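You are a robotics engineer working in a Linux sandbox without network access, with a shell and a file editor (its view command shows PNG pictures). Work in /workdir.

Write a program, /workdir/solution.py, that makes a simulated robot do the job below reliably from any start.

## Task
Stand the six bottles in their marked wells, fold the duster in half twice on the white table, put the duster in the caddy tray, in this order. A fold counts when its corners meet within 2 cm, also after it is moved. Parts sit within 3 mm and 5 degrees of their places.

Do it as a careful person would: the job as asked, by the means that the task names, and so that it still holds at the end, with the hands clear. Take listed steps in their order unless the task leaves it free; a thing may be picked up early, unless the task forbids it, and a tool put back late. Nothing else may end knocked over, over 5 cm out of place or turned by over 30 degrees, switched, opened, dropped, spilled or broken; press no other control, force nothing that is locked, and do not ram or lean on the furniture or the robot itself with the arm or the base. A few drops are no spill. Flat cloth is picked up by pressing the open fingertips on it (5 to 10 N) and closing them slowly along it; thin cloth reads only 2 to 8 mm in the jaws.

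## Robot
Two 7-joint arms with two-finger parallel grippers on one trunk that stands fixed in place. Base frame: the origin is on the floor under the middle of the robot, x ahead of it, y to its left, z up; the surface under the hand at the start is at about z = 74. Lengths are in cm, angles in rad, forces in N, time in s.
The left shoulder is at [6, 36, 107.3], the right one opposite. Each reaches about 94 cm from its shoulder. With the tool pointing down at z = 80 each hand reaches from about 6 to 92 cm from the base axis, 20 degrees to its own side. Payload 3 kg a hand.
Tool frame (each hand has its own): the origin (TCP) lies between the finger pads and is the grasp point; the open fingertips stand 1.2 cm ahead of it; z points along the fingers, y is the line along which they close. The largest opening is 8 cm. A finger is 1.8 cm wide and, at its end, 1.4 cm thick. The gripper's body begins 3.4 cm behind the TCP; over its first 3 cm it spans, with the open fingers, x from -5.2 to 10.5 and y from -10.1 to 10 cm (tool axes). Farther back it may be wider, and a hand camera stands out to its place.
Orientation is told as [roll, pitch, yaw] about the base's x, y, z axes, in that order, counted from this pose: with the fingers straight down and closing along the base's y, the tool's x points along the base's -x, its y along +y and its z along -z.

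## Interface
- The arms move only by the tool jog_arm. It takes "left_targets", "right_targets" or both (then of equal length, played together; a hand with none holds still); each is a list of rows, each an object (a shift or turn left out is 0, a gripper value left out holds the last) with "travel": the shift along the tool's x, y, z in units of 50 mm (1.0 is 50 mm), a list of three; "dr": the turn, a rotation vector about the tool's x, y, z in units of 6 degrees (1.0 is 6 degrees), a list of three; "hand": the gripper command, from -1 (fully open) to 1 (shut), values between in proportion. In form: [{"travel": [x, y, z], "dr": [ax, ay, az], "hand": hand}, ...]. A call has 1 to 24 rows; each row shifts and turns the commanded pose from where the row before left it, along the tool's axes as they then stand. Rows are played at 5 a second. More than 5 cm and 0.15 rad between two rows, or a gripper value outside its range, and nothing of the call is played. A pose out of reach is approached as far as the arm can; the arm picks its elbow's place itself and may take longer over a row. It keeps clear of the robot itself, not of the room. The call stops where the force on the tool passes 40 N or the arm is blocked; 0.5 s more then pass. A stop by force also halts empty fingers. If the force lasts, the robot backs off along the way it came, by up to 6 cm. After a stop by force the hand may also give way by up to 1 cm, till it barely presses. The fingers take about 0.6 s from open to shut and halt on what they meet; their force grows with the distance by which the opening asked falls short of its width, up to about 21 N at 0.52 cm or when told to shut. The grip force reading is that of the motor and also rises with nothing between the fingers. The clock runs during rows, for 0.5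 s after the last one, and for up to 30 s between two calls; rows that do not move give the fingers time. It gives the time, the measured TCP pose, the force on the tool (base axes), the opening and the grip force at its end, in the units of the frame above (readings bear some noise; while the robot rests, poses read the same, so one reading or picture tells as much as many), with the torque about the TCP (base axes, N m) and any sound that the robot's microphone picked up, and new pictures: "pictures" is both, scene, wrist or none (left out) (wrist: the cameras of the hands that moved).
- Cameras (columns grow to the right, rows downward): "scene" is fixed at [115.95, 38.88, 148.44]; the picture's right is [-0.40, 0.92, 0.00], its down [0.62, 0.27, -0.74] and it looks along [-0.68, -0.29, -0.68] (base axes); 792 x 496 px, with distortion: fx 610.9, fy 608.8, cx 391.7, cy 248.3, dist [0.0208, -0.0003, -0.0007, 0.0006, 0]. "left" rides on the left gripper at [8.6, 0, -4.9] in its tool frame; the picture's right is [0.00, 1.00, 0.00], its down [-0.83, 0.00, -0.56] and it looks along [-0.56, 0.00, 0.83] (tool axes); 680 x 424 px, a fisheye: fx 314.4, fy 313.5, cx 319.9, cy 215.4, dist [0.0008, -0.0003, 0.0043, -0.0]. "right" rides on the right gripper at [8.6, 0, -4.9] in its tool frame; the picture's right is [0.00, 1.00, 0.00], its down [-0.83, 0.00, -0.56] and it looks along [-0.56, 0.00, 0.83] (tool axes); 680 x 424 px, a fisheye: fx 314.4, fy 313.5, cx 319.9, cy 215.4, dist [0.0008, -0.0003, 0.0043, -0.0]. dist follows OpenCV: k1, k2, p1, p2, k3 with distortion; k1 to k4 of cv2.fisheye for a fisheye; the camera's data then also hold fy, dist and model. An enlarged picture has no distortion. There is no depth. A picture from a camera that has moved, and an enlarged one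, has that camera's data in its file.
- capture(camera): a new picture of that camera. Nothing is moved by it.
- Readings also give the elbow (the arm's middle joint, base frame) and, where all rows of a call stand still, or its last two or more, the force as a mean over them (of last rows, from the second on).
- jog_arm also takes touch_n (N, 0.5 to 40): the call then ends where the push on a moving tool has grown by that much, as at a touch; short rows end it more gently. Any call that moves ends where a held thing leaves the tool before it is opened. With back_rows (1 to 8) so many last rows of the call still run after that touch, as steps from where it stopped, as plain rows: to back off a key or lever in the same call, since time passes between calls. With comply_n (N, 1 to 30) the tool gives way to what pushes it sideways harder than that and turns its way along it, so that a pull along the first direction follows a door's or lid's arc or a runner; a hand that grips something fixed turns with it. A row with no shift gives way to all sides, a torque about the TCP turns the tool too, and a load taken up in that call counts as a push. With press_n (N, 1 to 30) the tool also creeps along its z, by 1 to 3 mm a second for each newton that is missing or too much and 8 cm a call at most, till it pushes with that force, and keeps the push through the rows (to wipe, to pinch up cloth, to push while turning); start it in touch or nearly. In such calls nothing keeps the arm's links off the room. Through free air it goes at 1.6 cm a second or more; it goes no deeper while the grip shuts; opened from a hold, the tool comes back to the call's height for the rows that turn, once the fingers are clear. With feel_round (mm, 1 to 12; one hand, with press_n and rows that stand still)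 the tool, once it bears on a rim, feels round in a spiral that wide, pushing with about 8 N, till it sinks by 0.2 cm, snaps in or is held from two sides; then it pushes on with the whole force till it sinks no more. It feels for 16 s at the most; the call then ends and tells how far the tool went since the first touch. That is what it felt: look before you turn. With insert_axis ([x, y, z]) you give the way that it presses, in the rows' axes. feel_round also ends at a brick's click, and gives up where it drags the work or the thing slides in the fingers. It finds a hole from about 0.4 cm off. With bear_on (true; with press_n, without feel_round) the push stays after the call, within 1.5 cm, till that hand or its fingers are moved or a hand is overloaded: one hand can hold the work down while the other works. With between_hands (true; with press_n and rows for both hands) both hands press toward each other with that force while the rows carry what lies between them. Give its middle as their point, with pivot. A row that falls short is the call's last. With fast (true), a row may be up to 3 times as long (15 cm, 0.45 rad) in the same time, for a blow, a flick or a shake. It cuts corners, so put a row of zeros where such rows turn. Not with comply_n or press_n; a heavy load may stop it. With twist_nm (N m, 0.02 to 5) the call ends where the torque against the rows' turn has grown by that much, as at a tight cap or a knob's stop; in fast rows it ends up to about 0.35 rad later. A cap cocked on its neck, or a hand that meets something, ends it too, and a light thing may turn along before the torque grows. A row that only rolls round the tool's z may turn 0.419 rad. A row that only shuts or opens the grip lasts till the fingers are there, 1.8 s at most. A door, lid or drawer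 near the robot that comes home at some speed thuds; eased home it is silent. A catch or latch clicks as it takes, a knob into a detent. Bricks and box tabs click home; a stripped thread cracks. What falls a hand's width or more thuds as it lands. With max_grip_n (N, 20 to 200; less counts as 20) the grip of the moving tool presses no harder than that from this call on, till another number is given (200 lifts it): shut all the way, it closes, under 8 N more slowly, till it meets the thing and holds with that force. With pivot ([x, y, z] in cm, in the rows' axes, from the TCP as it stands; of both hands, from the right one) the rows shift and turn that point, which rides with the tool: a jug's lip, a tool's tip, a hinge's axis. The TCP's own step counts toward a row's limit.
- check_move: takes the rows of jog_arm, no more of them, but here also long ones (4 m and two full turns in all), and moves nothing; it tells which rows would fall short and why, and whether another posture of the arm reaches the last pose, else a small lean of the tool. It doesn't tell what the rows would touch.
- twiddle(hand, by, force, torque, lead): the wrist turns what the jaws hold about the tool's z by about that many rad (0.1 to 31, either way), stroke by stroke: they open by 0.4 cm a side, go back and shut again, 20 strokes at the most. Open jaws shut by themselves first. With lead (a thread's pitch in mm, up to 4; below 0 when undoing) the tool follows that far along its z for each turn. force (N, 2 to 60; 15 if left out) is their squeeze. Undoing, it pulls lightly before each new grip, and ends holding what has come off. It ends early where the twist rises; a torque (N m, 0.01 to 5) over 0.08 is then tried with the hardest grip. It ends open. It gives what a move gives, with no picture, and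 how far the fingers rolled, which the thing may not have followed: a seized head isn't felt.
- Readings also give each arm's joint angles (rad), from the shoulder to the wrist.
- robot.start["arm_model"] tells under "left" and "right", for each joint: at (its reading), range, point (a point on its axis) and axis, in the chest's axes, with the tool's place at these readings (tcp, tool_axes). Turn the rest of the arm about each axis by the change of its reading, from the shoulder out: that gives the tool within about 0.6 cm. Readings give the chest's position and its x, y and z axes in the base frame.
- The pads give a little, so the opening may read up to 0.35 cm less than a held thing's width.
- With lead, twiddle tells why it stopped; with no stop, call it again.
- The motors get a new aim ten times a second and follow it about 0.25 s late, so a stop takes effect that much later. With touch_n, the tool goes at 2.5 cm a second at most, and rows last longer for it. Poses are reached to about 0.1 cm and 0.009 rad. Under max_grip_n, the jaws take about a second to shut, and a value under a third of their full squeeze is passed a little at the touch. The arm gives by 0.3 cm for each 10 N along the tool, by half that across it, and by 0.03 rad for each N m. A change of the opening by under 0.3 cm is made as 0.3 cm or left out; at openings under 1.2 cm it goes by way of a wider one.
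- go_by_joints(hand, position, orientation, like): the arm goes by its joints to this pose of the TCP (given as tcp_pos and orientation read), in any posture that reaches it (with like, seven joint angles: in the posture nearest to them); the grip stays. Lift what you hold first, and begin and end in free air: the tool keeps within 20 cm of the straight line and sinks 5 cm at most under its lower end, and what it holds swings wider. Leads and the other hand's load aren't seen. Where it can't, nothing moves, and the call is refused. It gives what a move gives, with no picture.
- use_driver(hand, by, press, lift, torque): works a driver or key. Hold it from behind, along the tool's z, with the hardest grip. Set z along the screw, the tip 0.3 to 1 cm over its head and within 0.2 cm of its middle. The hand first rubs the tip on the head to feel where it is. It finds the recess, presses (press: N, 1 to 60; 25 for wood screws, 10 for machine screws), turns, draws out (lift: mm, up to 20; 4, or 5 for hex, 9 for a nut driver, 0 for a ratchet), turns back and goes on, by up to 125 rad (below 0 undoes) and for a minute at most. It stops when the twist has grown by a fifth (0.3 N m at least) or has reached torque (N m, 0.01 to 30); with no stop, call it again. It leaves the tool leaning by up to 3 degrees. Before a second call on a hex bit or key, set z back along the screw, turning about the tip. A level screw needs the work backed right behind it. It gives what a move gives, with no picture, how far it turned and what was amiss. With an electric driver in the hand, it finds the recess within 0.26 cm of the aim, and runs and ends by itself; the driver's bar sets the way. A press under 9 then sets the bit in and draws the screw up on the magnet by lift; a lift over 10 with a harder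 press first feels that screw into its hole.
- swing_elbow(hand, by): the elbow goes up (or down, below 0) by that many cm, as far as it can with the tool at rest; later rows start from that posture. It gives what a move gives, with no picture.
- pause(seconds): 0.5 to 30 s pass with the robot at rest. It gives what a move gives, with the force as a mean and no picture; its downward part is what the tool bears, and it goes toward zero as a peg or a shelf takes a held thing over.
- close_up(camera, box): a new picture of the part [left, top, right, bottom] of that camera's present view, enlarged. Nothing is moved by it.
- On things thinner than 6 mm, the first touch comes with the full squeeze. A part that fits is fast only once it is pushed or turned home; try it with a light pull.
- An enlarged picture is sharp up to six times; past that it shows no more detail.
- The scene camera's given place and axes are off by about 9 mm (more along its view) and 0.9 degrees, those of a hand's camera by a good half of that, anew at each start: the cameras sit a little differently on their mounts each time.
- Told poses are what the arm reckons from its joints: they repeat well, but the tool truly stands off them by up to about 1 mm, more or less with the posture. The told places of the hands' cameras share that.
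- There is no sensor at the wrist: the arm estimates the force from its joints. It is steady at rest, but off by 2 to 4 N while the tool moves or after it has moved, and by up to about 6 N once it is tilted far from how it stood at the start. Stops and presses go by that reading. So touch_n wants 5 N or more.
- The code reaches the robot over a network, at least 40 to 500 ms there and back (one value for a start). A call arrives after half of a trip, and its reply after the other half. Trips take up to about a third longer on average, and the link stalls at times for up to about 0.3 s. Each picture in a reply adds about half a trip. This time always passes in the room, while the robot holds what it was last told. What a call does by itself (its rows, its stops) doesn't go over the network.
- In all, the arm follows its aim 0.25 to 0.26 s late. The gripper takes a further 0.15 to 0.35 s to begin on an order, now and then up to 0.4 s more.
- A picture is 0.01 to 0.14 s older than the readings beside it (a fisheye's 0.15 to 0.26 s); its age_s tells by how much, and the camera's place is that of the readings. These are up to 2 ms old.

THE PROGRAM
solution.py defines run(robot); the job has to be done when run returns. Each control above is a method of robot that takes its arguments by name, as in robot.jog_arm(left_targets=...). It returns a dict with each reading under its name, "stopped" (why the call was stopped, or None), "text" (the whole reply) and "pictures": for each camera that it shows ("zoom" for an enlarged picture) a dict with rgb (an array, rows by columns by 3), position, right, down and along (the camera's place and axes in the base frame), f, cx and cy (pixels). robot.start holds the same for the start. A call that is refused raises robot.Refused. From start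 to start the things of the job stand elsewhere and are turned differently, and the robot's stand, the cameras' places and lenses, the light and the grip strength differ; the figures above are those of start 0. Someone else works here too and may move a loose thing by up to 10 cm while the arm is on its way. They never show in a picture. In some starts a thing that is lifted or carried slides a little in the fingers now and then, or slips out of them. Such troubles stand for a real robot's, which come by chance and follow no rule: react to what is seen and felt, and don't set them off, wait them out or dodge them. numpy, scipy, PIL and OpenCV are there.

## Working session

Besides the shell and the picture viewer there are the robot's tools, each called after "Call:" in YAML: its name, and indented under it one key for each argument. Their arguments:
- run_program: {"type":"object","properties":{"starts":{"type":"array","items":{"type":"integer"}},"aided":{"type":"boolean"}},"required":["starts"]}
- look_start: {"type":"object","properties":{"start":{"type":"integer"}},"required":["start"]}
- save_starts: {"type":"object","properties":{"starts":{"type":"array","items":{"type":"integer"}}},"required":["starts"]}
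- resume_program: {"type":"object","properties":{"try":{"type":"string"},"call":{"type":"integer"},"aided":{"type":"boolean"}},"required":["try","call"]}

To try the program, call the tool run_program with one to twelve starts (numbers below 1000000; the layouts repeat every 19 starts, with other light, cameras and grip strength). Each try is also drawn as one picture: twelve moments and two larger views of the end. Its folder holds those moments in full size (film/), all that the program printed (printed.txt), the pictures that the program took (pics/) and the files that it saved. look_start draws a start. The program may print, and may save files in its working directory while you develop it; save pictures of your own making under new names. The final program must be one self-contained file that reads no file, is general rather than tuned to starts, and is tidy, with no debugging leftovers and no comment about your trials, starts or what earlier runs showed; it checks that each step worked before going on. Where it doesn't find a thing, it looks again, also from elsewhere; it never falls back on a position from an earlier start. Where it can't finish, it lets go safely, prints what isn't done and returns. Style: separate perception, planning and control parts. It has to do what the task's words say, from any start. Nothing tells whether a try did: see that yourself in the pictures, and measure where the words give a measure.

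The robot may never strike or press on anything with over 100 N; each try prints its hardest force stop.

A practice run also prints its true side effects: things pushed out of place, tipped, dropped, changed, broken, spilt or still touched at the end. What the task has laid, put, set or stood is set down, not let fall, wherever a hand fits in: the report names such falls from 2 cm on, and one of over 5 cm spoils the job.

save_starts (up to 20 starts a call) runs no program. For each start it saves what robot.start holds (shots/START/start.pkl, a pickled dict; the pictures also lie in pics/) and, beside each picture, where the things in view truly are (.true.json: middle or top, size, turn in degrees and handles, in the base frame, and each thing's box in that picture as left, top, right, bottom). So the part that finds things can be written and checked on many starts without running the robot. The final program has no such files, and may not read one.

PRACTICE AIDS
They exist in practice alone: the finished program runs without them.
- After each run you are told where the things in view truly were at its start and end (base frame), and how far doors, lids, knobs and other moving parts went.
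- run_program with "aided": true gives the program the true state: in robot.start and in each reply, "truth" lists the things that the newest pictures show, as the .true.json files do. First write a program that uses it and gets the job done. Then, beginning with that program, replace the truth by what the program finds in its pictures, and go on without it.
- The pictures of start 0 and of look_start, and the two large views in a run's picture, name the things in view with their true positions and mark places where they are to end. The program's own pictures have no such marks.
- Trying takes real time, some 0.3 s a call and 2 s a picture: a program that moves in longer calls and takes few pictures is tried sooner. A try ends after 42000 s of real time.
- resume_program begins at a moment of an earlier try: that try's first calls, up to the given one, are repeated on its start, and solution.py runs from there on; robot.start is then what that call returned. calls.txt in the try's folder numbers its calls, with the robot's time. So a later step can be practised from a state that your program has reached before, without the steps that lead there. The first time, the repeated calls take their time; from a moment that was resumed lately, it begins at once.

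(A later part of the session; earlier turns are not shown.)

Call:
run_program:
  starts: [2034,9513,57011,19003,3804,13315,38005,24,15217,28]
  aided: true

```text
start 2034: the program ran to its end; ended at 461 s after 196 calls; force stops 0; side effects: care grey on the floor; picture: runs/041_start2034/film.png
truly, at the start (base frame, cm): wood oil bottle middle [57.6, 19.0, 78.3], turned 159.0 degrees; door cleaner bottle middle [88.3, 14.6, 78.3], turned -172.0 degrees; navy paint bottle middle [33.4, 19.9, 77.8], turned -74.0 degrees; grey paint bottle middle [76.8, 22.5, 77.8], turned 131.0 degrees; cherry stain bottle middle [63.7, 23.2, 78.0], turned 103.0 degrees; wood glue bottle middle [40.9, 20.9, 78.3], turned 151.0 degrees; duster middle [72.0, -0.7, 74.1], its own corners [[85.1, 15.4, 74.1], [56.0, 12.5, 74.2], [58.7, -17.1, 74.1], [88.3, -14.1, 74.2]], 100% lying open; white table top [84.0, -6.0, 74.0], turned -180.0 degrees; caddy tray top [39.5, 0.8, 74.6], turned -180.0 degrees; leaflet middle [51.9, -27.7, 87.3], turned -177.0 degrees; care caddy middle [39.5, 3.3, 75.5], turned -180.0 degrees
truly, at the end (base frame, cm): wood oil bottle middle [49.6, 13.8, 78.9], turned 159.0 degrees; door cleaner bottle middle [45.0, 13.8, 78.9], turned -171.0 degrees; navy paint bottle middle [40.8, 13.9, 78.4], turned -75.0 degrees; grey paint bottle middle [77.7, 50.8, 1.3], turned -175.0 degrees; cherry stain bottle middle [32.7, 13.7, 78.6], turned 102.0 degrees; wood glue bottle middle [28.8, 13.9, 78.9], turned 151.0 degrees; duster middle [72.0, -0.7, 74.1], its own corners [[85.1, 15.4, 74.1], [56.0, 12.5, 74.2], [58.7, -17.1, 74.1], [88.3, -14.1, 74.2]], 100% lying open; white table top [84.0, -6.0, 74.0], turned -180.0 degrees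; caddy tray top [39.5, 0.8, 74.6], turned -180.0 degrees; leaflet middle [51.9, -27.7, 87.3], turned -177.0 degrees; care caddy middle [39.5, 3.3, 75.5], turned -180.0 degrees
truly, parts that move: brown mailer right inner wall turns from 90 (shut) to 0 (open) degrees: 0 at the start, 0 to 0 on the way, 0 at the end; brown mailer right wall top turns from 90 (shut) to 0 (open) degrees: 0 at the start, 0 to 0 on the way, 0 at the end; brown mailer right front ear turns from 90 (shut) to 0 (open) degrees: -0 at the start, -0 to -0 on the way, -0 at the end; brown mailer right outer wall turns from 90 (shut) to 0 (open) degrees: -0 at the start, -0 to -0 on the way, -0 at the end; brown mailer right back ear turns from 90 (shut) to 0 (open) degrees: 0 at the start, 0 to 0 on the way, 0 at the end; brown mailer right lid wing turns from 90 (shut) to 0 (open) degrees: 0 at the start, 0 to 0 on the way, 0 at the end
Setback: the hand lost what it held
Setback: the grey paint bottle was not found
Setback: the grey paint bottle was not found
Setback: the grey paint bottle was not found
Setback: the grey paint bottle was not found
Giving up, as the grey paint bottle was not found. Not done: standing the grey paint bottle in its well, the first fold, the second fold, putting the duster in the tray.

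start 9513: the program ran to its end; ended at 366 s after 197 calls; force stops 0; side effects: none; picture: runs/041_start9513/film.png
truly, at the start (base frame, cm): wood oil bottle middle [58.7, 18.7, 78.3], turned 179.0 degrees; door cleaner bottle middle [92.1, 19.4, 78.3], turned 148.0 degrees; navy paint bottle middle [33.7, 21.6, 77.8], turned -68.0 degrees; grey paint bottle middle [68.8, 22.1, 77.8], turned 62.0 degrees; cherry stain bottle middle [75.9, 22.3, 78.0], turned -144.0 degrees; wood glue bottle middle [40.8, 22.3, 78.3], turned 156.0 degrees; duster middle [71.9, -1.3, 74.1], its own corners [[88.2, 11.6, 74.1], [59.1, 15.0, 74.2], [55.3, -14.4, 74.1], [84.9, -17.9, 74.2]], 100% lying open; white table top [84.0, -6.0, 74.0], turned -180.0 degrees; caddy tray top [39.5, 0.9, 74.6], turned -180.0 degrees; leaflet middle [50.7, -27.3, 87.3], turned -177.0 degrees; care caddy middle [39.5, 3.3, 75.5], turned -180.0 degrees
truly, at the end (base frame, cm): wood oil bottle middle [49.6, 13.8, 78.9], turned 177.0 degrees; door cleaner bottle middle [45.0, 13.8, 78.9], turned 146.0 degrees; navy paint bottle middle [40.7, 13.8, 78.4], turned -68.0 degrees; grey paint bottle middle [36.7, 13.9, 78.4], turned 62.0 degrees; cherry stain bottle middle [32.7, 13.8, 78.6], turned -146.0 degrees; wood glue bottle middle [28.7, 13.9, 78.9], turned -173.0 degrees; duster middle [63.4, 23.8, 74.1], its own corners [[70.3, 16.8, 74.5], [69.9, 17.7, 74.9], [70.5, 16.6, 74.1], [70.7, 16.6, 74.2]], 25% lying open; white table top [84.0, -6.0, 74.0], turned -180.0 degrees; caddy tray top [39.5, 0.9, 74.6], turned -180.0 degrees; leaflet middle [50.7, -27.3, 87.3], turned -177.0 degrees; care caddy middle [39.5, 3.3, 75.5], turned -180.0 degrees
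truly, parts that move: brown mailer right inner wall turns from 90 (shut) to 0 (open) degrees: 0 at the start, 0 to 0 on the way, 0 at the end; brown mailer right wall top turns from 90 (shut) to 0 (open) degrees: 0 at the start, 0 to 0 on the way, 0 at the end; brown mailer right front ear turns from 90 (shut) to 0 (open) degrees: -0 at the start, -0 to -0 on the way, -0 at the end; brown mailer right outer wall turns from 90 (shut) to 0 (open) degrees: -0 at the start, -0 to -0 on the way, -0 at the end; brown mailer right back ear turns from 90 (shut) to 0 (open) degrees: 0 at the start, 0 to 0 on the way, 0 at the end; brown mailer front wall turns from 90 (shut) to 0 (open) degrees: 0 at the start, 0 to 0 on the way, 0 at the end; brown mailer right lid wing turns from 90 (shut) to 0 (open) degrees: 0 at the start, 0 to 0 on the way, 0 at the end
Setback: the hand lost what it held
Setback: the duster lies neither flat nor neatly folded
Setback: the duster lies neither flat nor neatly folded
Setback: the duster lies neither flat nor neatly folded
Setback: the duster lies neither flat nor neatly folded
Giving up, as the duster lies neither flat nor neatly folded. Not done: the second fold, putting the duster in the tray.

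start 57011: the program ran to its end; ended at 352 s after 182 calls; force stops 0; side effects: care cloth is still touched; picture: runs/041_start57011/film.png
truly, at the start (base frame, cm): wood oil bottle middle [56.6, 15.1, 78.3], turned -170.0 degrees; door cleaner bottle middle [75.6, 9.4, 78.3], turned 102.0 degrees; navy paint bottle middle [40.8, 13.0, 77.8], turned 106.0 degrees; grey paint bottle middle [88.4, 8.9, 77.8], turned 64.0 degrees; cherry stain bottle middle [61.9, 11.5, 78.0], turned -32.0 degrees; wood glue bottle middle [49.0, 10.0, 78.3], turned 178.0 degrees; duster middle [73.0, -10.3, 74.1], its own corners [[89.1, 2.8, 74.1], [60.0, 5.9, 74.2], [56.6, -23.6, 74.1], [86.2, -26.7, 74.2]], 100% lying open; white table top [84.0, -16.0, 74.0], turned -180.0 degrees; caddy tray top [39.5, -9.1, 74.6], turned -180.0 degrees; leaflet middle [55.9, -39.7, 87.3], turned -179.0 degrees; care caddy middle [39.5, -6.7, 75.5], turned -180.0 degrees
truly, at the end (base frame, cm): wood oil bottle middle [49.6, 3.8, 78.9], turned -169.0 degrees; door cleaner bottle middle [45.0, 3.8, 78.9], turned 101.0 degrees; navy paint bottle middle [40.8, 3.8, 78.4], turned 106.0 degrees; grey paint bottle middle [36.6, 3.8, 78.4], turned 59.0 degrees; cherry stain bottle middle [32.7, 3.8, 78.6], turned -33.0 degrees; wood glue bottle middle [28.8, 3.9, 78.9], turned 178.0 degrees; duster middle [71.5, -1.7, 83.4], its own corners [[74.4, 4.1, 76.2], [75.6, 3.6, 77.3], [72.6, 4.8, 76.7], [73.5, 4.4, 76.3]], 8% lying open; white table top [84.0, -16.0, 74.0], turned -180.0 degrees; caddy tray top [39.5, -9.1, 74.6], turned -180.0 degrees; brown mailer right inner wall middle [96.8, 1.2, 74.1], turned to 0.0 degrees (shut 90.0, open 0.0); leaflet middle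 [55.9, -39.7, 87.3], turned -179.0 degrees; paint sample block middle [95.7, -14.5, 74.9], turned -87.0 degrees; brown mailer right wall top middle [100.5, 1.2, 74.1], turned to 0.0 degrees (shut 90.0, open 0.0); care caddy middle [39.5, -6.7, 75.5], turned -180.0 degrees; brown mailer right outer wall middle [104.2, 1.2, 74.1], turned to -0.0 degrees (shut 90.0, open 0.0); brown mailer right back ear middle [105.5, -7.7, 74.1], turned to 0.0 degrees (shut 90.0, open 0.0)
truly, parts that move: brown mailer right inner wall turns from 90 (shut) to 0 (open) degrees: 0 at the start, 0 to 0 on the way, 0 at the end; brown mailer right wall top turns from 90 (shut) to 0 (open) degrees: 0 at the start, 0 to 0 on the way, 0 at the end; brown mailer right front ear turns from 90 (shut) to 0 (open) degrees: -0 at the start, -0 to -0 on the way, -0 at the end; brown mailer right outer wall turns from 90 (shut) to 0 (open) degrees: -0 at the start, -0 to -0 on the way, -0 at the end; brown mailer right back ear turns from 90 (shut) to 0 (open) degrees: 0 at the start, 0 to 0 on the way, 0 at the end; brown mailer front wall turns from 90 (shut) to 0 (open) degrees: 0 at the start, 0 to 0 on the way, 0 at the end; brown mailer right lid wing turns from 90 (shut) to 0 (open) degrees: 0 at the start, 0 to 0 on the way, 0 at the end
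Setback: the hand lost what it held
Setback: a pose was out of reach
Giving up, as a pose was out of reach. Not done: putting the duster in the tray.

start 19003: the program ran to its end; ended at 351 s after 169 calls; force stops 0; side effects: care cloth is still touched; picture: runs/041_start19003/film.png
truly, at the start (base frame, cm): wood oil bottle middle [54.0, 25.2, 78.3], turned -176.0 degrees; door cleaner bottle middle [70.3, 25.5, 78.3], turned -132.0 degrees; navy paint bottle middle [38.7, 28.0, 77.8], turned -74.0 degrees; grey paint bottle middle [88.1, 19.5, 77.8], turned 60.0 degrees; cherry stain bottle middle [62.3, 28.4, 78.0], turned 10.0 degrees; wood glue bottle middle [45.5, 25.9, 78.3], turned -170.0 degrees; duster middle [71.7, 4.5, 74.1], its own corners [[84.8, 20.6, 74.1], [55.6, 17.7, 74.2], [58.4, -11.9, 74.1], [88.0, -8.8, 74.2]], 100% lying open; white table top [84.0, -1.0, 74.0], turned -180.0 degrees; caddy tray top [39.5, 5.9, 74.6], turned -180.0 degrees; leaflet middle [61.6, -25.2, 87.3], turned -179.0 degrees; care caddy middle [39.5, 8.3, 75.5], turned -180.0 degrees
truly, at the end (base frame, cm): wood oil bottle middle [49.7, 18.8, 78.9], turned -175.0 degrees; door cleaner bottle middle [45.0, 18.8, 78.9], turned -131.0 degrees; navy paint bottle middle [40.7, 18.9, 78.4], turned -74.0 degrees; grey paint bottle middle [36.6, 18.9, 78.4], turned 59.0 degrees; cherry stain bottle middle [32.6, 18.8, 78.6], turned 11.0 degrees; wood glue bottle middle [28.8, 18.8, 78.9], turned 130.0 degrees; duster middle [70.7, 10.9, 81.3], its own corners [[76.4, 13.5, 74.1], [74.5, 16.2, 74.7], [71.1, 16.8, 74.1], [71.1, 17.0, 74.3]], 10% lying open; white table top [84.0, -1.0, 74.0], turned -180.0 degrees; caddy tray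 top [39.5, 5.9, 74.6], turned -180.0 degrees; brown mailer right inner wall middle [96.8, 16.2, 74.1], turned to 0.0 degrees (shut 90.0, open 0.0); paint sample block middle [95.7, 0.5, 74.9], turned -87.0 degrees; brown mailer right wall top middle [100.5, 16.2, 74.1], turned to 0.0 degrees (shut 90.0, open 0.0); care caddy middle [39.5, 8.3, 75.5], turned -180.0 degrees; leaflet middle [61.6, -25.2, 87.3], turned -179.0 degrees; brown mailer right outer wall middle [104.2, 16.2, 74.1], turned to -0.0 degrees (shut 90.0, open 0.0); brown mailer right back ear middle [105.5, 7.3, 74.1], turned to 0.0 degrees (shut 90.0, open 0.0)
truly, parts that move: brown mailer right inner wall turns from 90 (shut) to 0 (open) degrees: 0 at the start, 0 to 0 on the way, 0 at the end; brown mailer right wall top turns from 90 (shut) to 0 (open) degrees: 0 at the start, 0 to 0 on the way, 0 at the end; brown mailer right front ear turns from 90 (shut) to 0 (open) degrees: -0 at the start, -0 to -0 on the way, -0 at the end; brown mailer right outer wall turns from 90 (shut) to 0 (open) degrees: -0 at the start, -0 to -0 on the way, -0 at the end; brown mailer right back ear turns from 90 (shut) to 0 (open) degrees: 0 at the start, 0 to 0 on the way, 0 at the end; brown mailer right lid wing turns from 90 (shut) to 0 (open) degrees: 0 at the start, 0 to 0 on the way, 0 at the end
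Setback: a pose was out of reach
Giving up, as a pose was out of reach. Not done: putting the duster in the tray.

start 3804: the program ran to its end; ended at 494 s after 226 calls; force stops 0; side effects: none; picture: runs/041_start3804/film.png
truly, at the start (base frame, cm): wood oil bottle middle [55.6, 29.2, 78.3], turned 72.0 degrees; door cleaner bottle middle [72.0, 29.0, 78.3], turned -169.0 degrees; navy paint bottle middle [44.2, 25.7, 77.8], turned -12.0 degrees; grey paint bottle middle [89.2, 27.2, 77.8], turned 58.0 degrees; cherry stain bottle middle [56.8, 23.5, 78.0], turned 85.0 degrees; wood glue bottle middle [49.7, 28.7, 78.3], turned -158.0 degrees; duster middle [69.8, 4.2, 74.1], its own corners [[83.3, 20.0, 74.1], [54.1, 17.8, 74.2], [56.1, -11.8, 74.1], [85.7, -9.6, 74.2]], 100% lying open; white table top [84.0, -1.0, 74.0], turned -180.0 degrees; caddy tray top [39.5, 5.9, 74.6], turned -180.0 degrees; leaflet middle [54.6, -23.9, 87.3], turned 179.0 degrees; care caddy middle [39.5, 8.3, 75.5], turned -180.0 degrees
truly, at the end (base frame, cm): wood oil bottle middle [49.6, 18.8, 78.9], turned 73.0 degrees; door cleaner bottle middle [45.0, 18.7, 78.9], turned -169.0 degrees; navy paint bottle middle [40.8, 18.9, 78.4], turned 62.0 degrees; grey paint bottle middle [36.7, 18.8, 78.4], turned 57.0 degrees; cherry stain bottle middle [32.7, 18.8, 78.6], turned 115.0 degrees; wood glue bottle middle [28.8, 18.8, 78.9], turned -173.0 degrees; duster middle [38.3, 4.8, 75.0], its own corners [[47.3, 9.9, 75.1], [46.2, 10.2, 75.4], [46.3, 10.3, 74.7], [46.9, 9.5, 74.9]], 26% lying open; white table top [84.0, -1.0, 74.0], turned -180.0 degrees; caddy tray top [39.5, 5.9, 74.6], turned -180.0 degrees; leaflet middle [54.6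, -23.9, 87.3], turned 179.0 degrees; care caddy middle [39.5, 8.3, 75.5], turned -180.0 degrees
truly, parts that move: brown mailer right inner wall turns from 90 (shut) to 0 (open) degrees: 0 at the start, 0 to 0 on the way, 0 at the end; brown mailer right wall top turns from 90 (shut) to 0 (open) degrees: 0 at the start, 0 to 0 on the way, 0 at the end; brown mailer right front ear turns from 90 (shut) to 0 (open) degrees: -0 at the start, -0 to -0 on the way, -0 at the end; brown mailer right outer wall turns from 90 (shut) to 0 (open) degrees: -0 at the start, -0 to -0 on the way, -0 at the end; brown mailer right back ear turns from 90 (shut) to 0 (open) degrees: 0 at the start, 0 to 0 on the way, 0 at the end; brown mailer front wall turns from 90 (shut) to 0 (open) degrees: 0 at the start, 0 to 0 on the way, 0 at the end; brown mailer right lid wing turns from 90 (shut) to 0 (open) degrees: 0 at the start, 0 to 0 on the way, 0 at the end
Setback: the duster does not lie folded in the tray
Setback: the duster was not found
Setback: the duster was not found
Setback: the duster was not found
Setback: the duster was not found
Giving up, as the duster was not found. Not done: putting the duster in the tray.

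start 13315: the program ran to its end; ended at 365 s after 159 calls; force stops 0; side effects: none; picture: runs/041_start13315/film.png
truly, at the start (base frame, cm): wood oil bottle middle [55.5, 15.2, 78.3], turned 144.0 degrees; door cleaner bottle middle [69.9, 11.8, 78.3], turned 178.0 degrees; navy paint bottle middle [44.4, 13.8, 77.8], turned 106.0 degrees; grey paint bottle middle [81.7, 12.7, 77.8], turned -19.0 degrees; cherry stain bottle middle [57.4, 9.0, 78.0], turned 132.0 degrees; wood glue bottle middle [48.9, 14.4, 78.3], turned -177.0 degrees; duster middle [72.5, -10.7, 74.1], its own corners [[85.7, 5.3, 74.1], [56.6, 2.6, 74.2], [59.0, -27.0, 74.1], [88.7, -24.2, 74.2]], 100% lying open; white table top [84.0, -16.0, 74.0], turned -180.0 degrees; caddy tray top [39.5, -9.1, 74.6], turned -180.0 degrees; leaflet middle [53.7, -37.7, 87.3], turned -176.0 degrees; care caddy middle [39.5, -6.7, 75.5], turned -180.0 degrees; paint sample block middle [95.7, -14.5, 74.9], turned -87.0 degrees
truly, at the end (base frame, cm): wood oil bottle middle [49.7, 3.9, 78.9], turned 146.0 degrees; door cleaner bottle middle [45.1, 3.8, 78.9], turned 178.0 degrees; navy paint bottle middle [40.7, 3.9, 78.4], turned 105.0 degrees; grey paint bottle middle [36.7, 3.8, 78.4], turned 101.0 degrees; cherry stain bottle middle [32.7, 3.8, 78.6], turned 146.0 degrees; wood glue bottle middle [28.8, 3.9, 78.9], turned -176.0 degrees; duster middle [39.6, -8.8, 75.0], its own corners [[47.0, -1.3, 75.1], [44.1, -0.8, 75.6], [46.1, -1.8, 74.7], [47.0, -1.7, 74.9]], 27% lying open; white table top [84.0, -16.0, 74.0], turned -180.0 degrees; caddy tray top [39.5, -9.1, 74.6], turned -180.0 degrees; leaflet middle [53.7, -37.7, 87.3], turned -176.0 degrees
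truly, parts that move: brown mailer right inner wall turns from 90 (shut) to 0 (open) degrees: 0 at the start, 0 to 0 on the way, 0 at the end; brown mailer right wall top turns from 90 (shut) to 0 (open) degrees: 0 at the start, 0 to 0 on the way, 0 at the end; brown mailer right front ear turns from 90 (shut) to 0 (open) degrees: -0 at the start, -0 to -0 on the way, -0 at the end; brown mailer right outer wall turns from 90 (shut) to 0 (open) degrees: -0 at the start, -0 to -0 on the way, -0 at the end; brown mailer right back ear turns from 90 (shut) to 0 (open) degrees: 0 at the start, 0 to 0 on the way, 0 at the end; brown mailer front wall turns from 90 (shut) to 0 (open) degrees: 0 at the start, 0 to 0 on the way, 0 at the end; brown mailer right lid wing turns from 90 (shut) to 0 (open) degrees: 0 at the start, 0 to 0 on the way, 0 at the end
Done: the bottles stand in their wells and the folded duster lies in the tray.

start 38005: the program ran to its end; ended at 445 s after 201 calls; force stops 0; side effects: care grey on the floor; picture: runs/041_start38005/film.png
truly, at the start (base frame, cm): wood oil bottle middle [63.3, 29.2, 78.3], turned 92.0 degrees; door cleaner bottle middle [70.6, 32.9, 78.3], turned 158.0 degrees; navy paint bottle middle [42.2, 33.4, 77.8], turned 171.0 degrees; grey paint bottle middle [88.7, 34.3, 77.8], turned -22.0 degrees; cherry stain bottle middle [33.6, 34.9, 78.0], turned -100.0 degrees; wood glue bottle middle [48.9, 30.4, 78.3], turned 173.0 degrees; duster middle [74.5, 8.6, 74.1], its own corners [[89.1, 23.3, 74.1], [59.8, 23.3, 74.2], [59.6, -6.4, 74.1], [89.4, -6.3, 74.2]], 100% lying open; white table top [84.0, 4.0, 74.0], turned -180.0 degrees; caddy tray top [39.5, 10.8, 74.6], turned -180.0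 degrees; leaflet middle [51.2, -18.7, 87.3], turned 179.0 degrees; care caddy middle [39.5, 13.3, 75.5], turned -180.0 degrees
truly, at the end (base frame, cm): wood oil bottle middle [49.7, 23.9, 78.9], turned 92.0 degrees; door cleaner bottle middle [45.0, 23.9, 78.9], turned 158.0 degrees; navy paint bottle middle [40.8, 23.8, 78.4], turned -174.0 degrees; grey paint bottle middle [84.7, 53.5, 1.3], turned 11.0 degrees; cherry stain bottle middle [32.7, 23.8, 78.6], turned -101.0 degrees; wood glue bottle middle [28.8, 23.8, 78.9], turned 143.0 degrees; duster middle [74.5, 8.6, 74.1], its own corners [[89.1, 23.3, 74.1], [59.8, 23.3, 74.2], [59.6, -6.4, 74.1], [89.4, -6.3, 74.2]], 100% lying open; white table top [84.0, 4.0, 74.0], turned -180.0 degrees; caddy tray top [39.5, 10.8, 74.6], turned 180.0 degrees; leaflet middle [51.2, -18.7, 87.3], turned 179.0 degrees; care caddy middle [39.5, 13.3, 75.5], turned 180.0 degrees
truly, parts that move: brown mailer right inner wall turns from 90 (shut) to 0 (open) degrees: 0 at the start, 0 to 0 on the way, 0 at the end; brown mailer right wall top turns from 90 (shut) to 0 (open) degrees: 0 at the start, 0 to 0 on the way, 0 at the end; brown mailer right front ear turns from 90 (shut) to 0 (open) degrees: -0 at the start, -0 to -0 on the way, -0 at the end; brown mailer right outer wall turns from 90 (shut) to 0 (open) degrees: -0 at the start, -0 to -0 on the way, -0 at the end; brown mailer right back ear turns from 90 (shut) to 0 (open) degrees: 0 at the start, 0 to 0 on the way, 0 at the end; brown mailer front wall turns from 90 (shut) to 0 (open) degrees: 0 at the start, 0 to 0 on the way, 0 at the end
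Setback: the hand lost what it held
Setback: the hand lost what it held
Setback: the grey paint bottle was not found
Setback: the grey paint bottle was not found
Setback: the grey paint bottle was not found
Setback: the grey paint bottle was not found
Giving up, as the grey paint bottle was not found. Not done: standing the grey paint bottle in its well, the first fold, the second fold, putting the duster in the tray.

start 24: the program ran to its end; ended at 500 s after 253 calls; force stops 0; side effects: none; picture: runs/041_start24/film.png
truly, at the start (base frame, cm): wood oil bottle middle [63.3, 29.2, 78.3], turned 92.0 degrees; door cleaner bottle middle [70.6, 32.9, 78.3], turned 158.0 degrees; navy paint bottle middle [42.2, 33.4, 77.8], turned 171.0 degrees; grey paint bottle middle [88.7, 34.3, 77.8], turned -22.0 degrees; cherry stain bottle middle [33.6, 34.9, 78.0], turned -100.0 degrees; wood glue bottle middle [48.9, 30.4, 78.3], turned 173.0 degrees; duster middle [74.5, 8.6, 74.1], its own corners [[89.1, 23.3, 74.1], [59.8, 23.3, 74.2], [59.6, -6.4, 74.1], [89.4, -6.3, 74.2]], 100% lying open; white table top [84.0, 4.0, 74.0], turned -180.0 degrees; caddy tray top [39.5, 10.8, 74.6], turned -180.0 degrees; leaflet middle [51.2, -18.7, 87.3], turned 179.0 degrees; care caddy middle [39.5, 13.3, 75.5], turned -180.0 degrees
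truly, at the end (base frame, cm): wood oil bottle middle [49.6, 23.8, 78.9], turned -35.0 degrees; door cleaner bottle middle [45.1, 23.7, 78.9], turned 157.0 degrees; navy paint bottle middle [40.8, 23.8, 78.4], turned -174.0 degrees; grey paint bottle middle [36.7, 23.8, 78.4], turned -21.0 degrees; cherry stain bottle middle [32.6, 23.7, 78.6], turned -102.0 degrees; wood glue bottle middle [28.9, 23.8, 78.9], turned 142.0 degrees; duster middle [38.9, 11.0, 75.3], its own corners [[45.2, 18.2, 75.0], [44.3, 18.3, 75.4], [46.6, 18.4, 74.7], [45.6, 17.6, 74.9]], 26% lying open; white table top [84.0, 4.0, 74.0], turned -180.0 degrees; caddy tray top [39.5, 10.8, 74.6], turned -180.0 degrees; leaflet middle [51.2, -18.7, 87.3], turned 179.0 degrees; care caddy middle [39.5, 13.3, 75.5], turned -180.0 degrees
truly, parts that move: brown mailer right inner wall turns from 90 (shut) to 0 (open) degrees: 0 at the start, 0 to 0 on the way, 0 at the end; brown mailer right wall top turns from 90 (shut) to 0 (open) degrees: 0 at the start, 0 to 0 on the way, 0 at the end; brown mailer right front ear turns from 90 (shut) to 0 (open) degrees: -0 at the start, -0 to -0 on the way, -0 at the end; brown mailer right outer wall turns from 90 (shut) to 0 (open) degrees: -0 at the start, -0 to -0 on the way, -0 at the end; brown mailer right back ear turns from 90 (shut) to 0 (open) degrees: 0 at the start, 0 to 0 on the way, 0 at the end; brown mailer front wall turns from 90 (shut) to 0 (open) degrees: 0 at the start, 0 to 0 on the way, 0 at the end; brown mailer right lid wing turns from 90 (shut) to 0 (open) degrees: 0 at the start, 0 to 0 on the way, 0 at the end
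Setback: the hand lost what it held
Setback: the hand lost what it held
Setback: the hand lost what it held
Done: the bottles stand in their wells and the folded duster lies in the tray.

start 15217: the program ran to its end; ended at 340 s after 159 calls; force stops 0; side effects: none; picture: runs/041_start15217/film.png
truly, at the start (base frame, cm): wood oil bottle middle [57.8, 17.3, 78.3], turned 126.0 degrees; door cleaner bottle middle [65.8, 17.4, 78.3], turned -20.0 degrees; navy paint bottle middle [41.2, 16.2, 77.8], turned 62.0 degrees; grey paint bottle middle [76.6, 19.4, 77.8], turned 154.0 degrees; cherry stain bottle middle [77.3, 14.7, 78.0], turned 15.0 degrees; wood glue bottle middle [49.1, 18.0, 78.3], turned -162.0 degrees; duster middle [75.6, -7.0, 74.1], its own corners [[89.8, 8.2, 74.1], [60.5, 7.2, 74.2], [61.2, -22.3, 74.6], [90.9, -21.4, 74.2]], 100% lying open; white table top [84.0, -11.0, 74.0], turned -180.0 degrees; caddy tray top [39.5, -4.2, 74.6], turned -180.0 degrees; leaflet middle [49.2, -32.7, 87.3], turned -177.0 degrees; care caddy middle [39.5, -1.7, 75.5], turned -180.0 degrees
truly, at the end (base frame, cm): wood oil bottle middle [49.6, 8.8, 78.9], turned 125.0 degrees; door cleaner bottle middle [45.0, 8.7, 78.9], turned -20.0 degrees; navy paint bottle middle [40.7, 8.8, 78.4], turned 62.0 degrees; grey paint bottle middle [36.8, 8.8, 78.4], turned 154.0 degrees; cherry stain bottle middle [32.6, 8.8, 78.6], turned 46.0 degrees; wood glue bottle middle [28.7, 8.8, 78.9], turned -162.0 degrees; duster middle [39.0, -4.1, 75.0], its own corners [[46.2, 3.0, 75.0], [45.8, 3.1, 75.3], [45.7, 3.0, 74.7], [46.1, 2.8, 74.8]], 25% lying open; white table top [84.0, -11.0, 74.0], turned -180.0 degrees; caddy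 tray top [39.5, -4.2, 74.6], turned -180.0 degrees; leaflet middle [49.2, -32.7, 87.3], turned -177.0 degrees
truly, parts that move: brown mailer right inner wall turns from 90 (shut) to 0 (open) degrees: 0 at the start, 0 to 0 on the way, 0 at the end; brown mailer right wall top turns from 90 (shut) to 0 (open) degrees: 0 at the start, 0 to 0 on the way, 0 at the end; brown mailer right front ear turns from 90 (shut) to 0 (open) degrees: -0 at the start, -0 to -0 on the way, -0 at the end; brown mailer right outer wall turns from 90 (shut) to 0 (open) degrees: -0 at the start, -0 to -0 on the way, -0 at the end; brown mailer right back ear turns from 90 (shut) to 0 (open) degrees: 0 at the start, 0 to 0 on the way, 0 at the end; brown mailer right lid wing turns from 90 (shut) to 0 (open) degrees: 0 at the start, 0 to 0 on the way, 0 at the end
Done: the bottles stand in their wells and the folded duster lies in the tray.

start 28: the program ran to its end; ended at 451 s after 191 calls; force stops 0; side effects: care glue on the floor; picture: runs/041_start28/film.png
truly, at the start (base frame, cm): wood oil bottle middle [68.9, 19.7, 78.3], turned 131.0 degrees; door cleaner bottle middle [57.7, 18.7, 78.3], turned 81.0 degrees; navy paint bottle middle [34.9, 24.3, 77.8], turned 104.0 degrees; grey paint bottle middle [83.5, 20.8, 77.8], turned 9.0 degrees; cherry stain bottle middle [75.0, 22.4, 78.0], turned 157.0 degrees; wood glue bottle middle [52.5, 24.0, 78.3], turned -169.0 degrees; duster middle [69.3, -2.3, 74.1], its own corners [[83.7, 12.6, 74.1], [54.4, 12.1, 74.2], [54.7, -17.7, 74.1], [84.5, -17.0, 74.2]], 100% lying open; white table top [84.0, -6.0, 74.0], turned -180.0 degrees; caddy tray top [39.5, 0.9, 74.6], turned -180.0 degrees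; leaflet middle [53.1, -27.9, 87.3], turned -176.0 degrees; care caddy middle [39.5, 3.3, 75.5], turned -180.0 degrees; paint sample block middle [95.7, -4.5, 74.9], turned -87.0 degrees
truly, at the end (base frame, cm): wood oil bottle middle [49.7, 13.9, 78.9], turned 131.0 degrees; door cleaner bottle middle [45.0, 13.8, 78.9], turned 80.0 degrees; navy paint bottle middle [40.7, 13.7, 78.4], turned 103.0 degrees; grey paint bottle middle [36.6, 13.8, 78.4], turned 9.0 degrees; cherry stain bottle middle [32.7, 13.8, 78.6], turned 157.0 degrees; wood glue bottle middle [20.0, 17.7, 1.1], turned 132.0 degrees; duster middle [69.3, -2.3, 74.1], its own corners [[83.7, 12.6, 74.1], [54.4, 12.1, 74.2], [54.7, -17.7, 74.1], [84.5, -17.0, 74.2]], 100% lying open; white table top [84.0, -6.0, 74.0], turned -180.0 degrees; caddy tray top [39.5, 0.9, 74.6], turned -180.0 degrees; leaflet middle [53.1, -27.9, 87.3], turned -176.0 degrees; care caddy middle [39.5, 3.3, 75.5], turned -180.0 degrees
truly, parts that move: brown mailer right inner wall turns from 90 (shut) to 0 (open) degrees: 0 at the start, 0 to 0 on the way, 0 at the end; brown mailer right wall top turns from 90 (shut) to 0 (open) degrees: 0 at the start, 0 to 0 on the way, 0 at the end; brown mailer right front ear turns from 90 (shut) to 0 (open) degrees: -0 at the start, -0 to -0 on the way, -0 at the end; brown mailer right outer wall turns from 90 (shut) to 0 (open) degrees: -0 at the start, -0 to -0 on the way, -0 at the end; brown mailer right back ear turns from 90 (shut) to 0 (open) degrees: 0 at the start, 0 to 0 on the way, 0 at the end
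Setback: the hand lost what it held
Setback: the glue bottle was not found
Setback: the glue bottle was not found
Setback: the glue bottle was not found
Setback: the glue bottle was not found
Giving up, as the glue bottle was not found. Not done: standing the glue bottle in its well, the first fold, the second fold, putting the duster in the tray.
```

```bash
cd /workdir/runs; for r in 2034 9513 57011 38005 24 28; do echo "=== $r"; grep -B3 -A1 "stop .*left the tool" 041_start$r/log.txt | cut -c1-230; done
```

```text
=== 2034
[65] lowered True [-0.03  0.04 -2.39]
[72] sight grey paint (array([76.72, 22.55, 79.14]), 'yaw', 0.0, 'z', array([ 0.,  0., -1.])) err [-0.08  0.05 -0.01] tilt 0
[78] took grey paint [-0.02  0.03 -2.48] [-0.1  -0.02  5.11] 2.53 err [-0.06  0.   -0.  ] tilt 0
[81]   stop stopped in row 11 (left hand): the held thing left the tool; the commanded pose is now the [63.25 19.19 91.52] [1.0, 0.0, -0.1] 0.0
[81] SETBACK ('the hand lost what it held',) [(array([63.25, 19.19, 91.52]), [0.37, 0.342, -0.087, 2.039, 0.035, 0.759, 0.264], 0.0), (array([ 48.06, -38.03, 111.97]), [0.286, -0.443, -0.295, 2.377, -0.133, 1.192, 0.066], 8.0)]
=== 9513
[115] lowered True [-0.    0.04 -2.35]
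[121] sight oil (array([58.7 , 18.78, 79.78]), 'yaw', 0.0, 'z', array([ 0.,  0., -1.])) err [ 0.    0.08 -0.02] tilt 0
[127] took oil [-0.05  0.09 -2.87] [-0.09  0.08  5.73] 3.49 err [ 0.08  0.06 -0.02] tilt 0
[128]   stop stopped in row 4 (left hand): the held thing left the tool; the commanded pose is now the  [58.69 18.85 87.93] [0.9, -0.5, -0.7] 0.0
[128] SETBACK ('the hand lost what it held',) [(array([58.69, 18.85, 87.93]), [0.374, 0.309, -0.059, 2.206, 0.035, 0.632, 0.297], 0.0), (array([ 48.07, -37.9 , 111.93]), [0.098, -0.424, -0.126, 2.377, -0.058, 1.185, 0.002], 8.0)]
=== 57011
[171] lowered True [-0.05 -0.   -2.42]
[178] sight grey paint (array([88.43,  8.79, 78.8 ]), 'yaw', -0.32, 'z', array([ 0.54, -0.18, -0.83])) err [ 0.03 -0.11  0.  ] tilt 0
[185] took grey paint [-1.67 -0.23 -2.28] [ 2.95 -0.07  3.76] 2.58 err [-0.08 -0.17  0.  ] tilt 0
[186]   stop stopped in row 4 (left hand): the held thing left the tool; the commanded pose is now the  [88.43  8.73 87.66] [-0.7, 0.2, 1.2] 0.0
[186] SETBACK ('the hand lost what it held',) [(array([88.43,  8.73, 87.66]), [0.36, 1.075, -0.059, 1.11, 0.105, 0.356, -0.063], 0.0), (array([ 48.03, -37.96, 112.05]), [0.021, -0.422, -0.061, 2.377, -0.028, 1.187, -0.026], 8.0)]
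=== 38005
[63] lowered True [ 0.01 -0.02 -2.41]
[68] sight stain (array([33.51, 34.83, 79.31]), 'yaw', 0.0, 'z', array([-0.15, -0.  , -0.99])) err [-0.09 -0.07  0.06] tilt 0
[74] took stain [ 0.33 -0.1  -2.83] [-0.89 -0.03  5.18] 2.33 err [ 0.05 -0.09 -0.04] tilt 1
[76]   stop stopped in row 4 (left hand): the held thing left the tool; the commanded pose is now the  [33.46 34.69 87.59] [-0.8, 0.0, 0.8] 0.0
[76] SETBACK ('the hand lost what it held',) [(array([33.46, 34.69, 87.59]), [0.504, -0.393, -0.572, 3.007, -0.356, 0.653, 0.284], 0.0), (array([ 47.96, -37.97, 111.97]), [0.278, -0.443, -0.288, 2.379, -0.131, 1.194, 0.066], 7.99)
--
[202] lowered True [-0.05 -0.   -2.34]
[209] sight grey paint (array([88.65, 34.32, 79.16]), 'yaw', -0.02, 'z', array([ 0.3 , -0.01, -0.96])) err [-0.05  0.02  0.01] tilt 0
[215] took grey paint [-0.66 -0.03 -2.37] [1.44 0.03 4.93] 2.52 err [-0.01 -0.01  0.01] tilt 0
[217]   stop stopped in row 5 (left hand): the held thing left the tool; the commanded pose is now the  [88.67 34.32 90.46] [0.3, 1.2, 1.1] 0.0
[217] SETBACK ('the hand lost what it held',) [(array([88.67, 34.32, 90.46]), [-0.201, 0.991, 0.356, 1.101, -0.38, 0.81, 0.161], 0.0), (array([ 47.97, -37.94, 111.99]), [0.276, -0.443, -0.284, 2.379, -0.129, 1.192, 0.065], 7.99)]
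=== 24
[85] lowered True [ 0.01 -0.09 -2.34]
[91] sight oil (array([63.36, 29.17, 79.84]), 'yaw', 0.0, 'z', array([ 0.,  0., -1.])) err [ 0.06 -0.03  0.04] tilt 0
[97] took oil [-0.02  0.04 -2.79] [-0.07  0.01  5.81] 3.45 err [ 0.11 -0.04  0.04] tilt 0
[98]   stop stopped in row 4 (left hand): the held thing left the tool; the commanded pose is now the  [63.39 29.21 88.66] [1.1, 0.3, -1.5] 0.0
[98] SETBACK ('the hand lost what it held',) [(array([63.39, 29.21, 88.66]), [0.593, 0.394, -0.482, 2.108, 0.281, 0.7, -0.072], 0.0), (array([ 48.09, -38.  , 111.91]), [0.237, -0.435, -0.253, 2.377, -0.113, 1.189, 0.051], 8.0)]
--
    glue [48.97 30.48 78.34] [0. 0. 1.] err [0.07 0.08 0.04] tilt 0
[120] sight oil (array([63.93, 28.95, 79.84]), 'yaw', 0.0, 'z', array([ 0.,  0., -1.])) err [ 0.03 -0.05  0.04] tilt 0
[126] took oil [ 0.    0.03 -2.8 ] [-0.09  0.02  5.8 ] 3.39 err [ 0.1  -0.02  0.04] tilt 0
[127]   stop stopped in row 5 (left hand): the held thing left the tool; the commanded pose is now the  [63.92 28.87 90.63] [0.6, 2.1, 1.0] 0.0
[127] SETBACK ('the hand lost what it held',) [(array([63.92, 28.87, 90.63]), [1.203, 0.74, -1.173, 2.032, 0.848, 0.974, -0.419], 0.0), (array([ 48.06, -37.98, 111.93]), [0.236, -0.435, -0.251, 2.377, -0.113, 1.189, 0.051], 8.0)]
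--
[245] lowered True [ 0.03 -0.03 -2.4 ]
[250] sight cleaner (array([70.68, 32.95, 79.84]), 'yaw', 0.0, 'z', array([ 0.,  0., -1.])) err [0.08 0.05 0.04] tilt 0
[257] took cleaner [ 0.02  0.01 -2.82] [-0.07 -0.01  5.78] 3.08 err [0.12 0.01 0.04] tilt 0
[258]   stop stopped in row 4 (left hand): the held thing left the tool; the commanded pose is now the  [70.66 32.91 88.61] [0.4, 1.4, 0.7] 0.0
[258] SETBACK ('the hand lost what it held',) [(array([70.66, 32.91, 88.61]), [0.539, 0.599, -0.543, 1.819, 0.401, 0.834, -0.199], 0.0), (array([ 48.07, -37.98, 111.92]), [0.234, -0.435, -0.25, 2.377, -0.112, 1.189, 0.049], 8.0)]
=== 28
[101] lowered True [ 0.08  0.04 -2.39]
[107] sight glue (array([52.53, 24.01, 79.82]), 'yaw', 0.0, 'z', array([ 0.,  0., -1.])) err [0.03 0.01 0.02] tilt 0
[114] took glue [-0.25 -0.12 -2.83] [-0.08 -0.04  5.77] 2.05 err [0.14 0.03 0.02] tilt 1
[117]   stop stopped in row 10 (left hand): the held thing left the tool; the commanded pose is now the [44.03 19.4  92.21] [1.2, 0.2, 0.4] 0.0
[117] SETBACK ('the hand lost what it held',) [(array([44.03, 19.4 , 92.21]), [0.607, -0.14, -0.202, 2.676, -0.058, 0.59, 0.456], 0.0), (array([ 48.06, -37.92, 111.98]), [0.07, -0.422, -0.103, 2.379, -0.045, 1.185, -0.007], 8.0)]
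```

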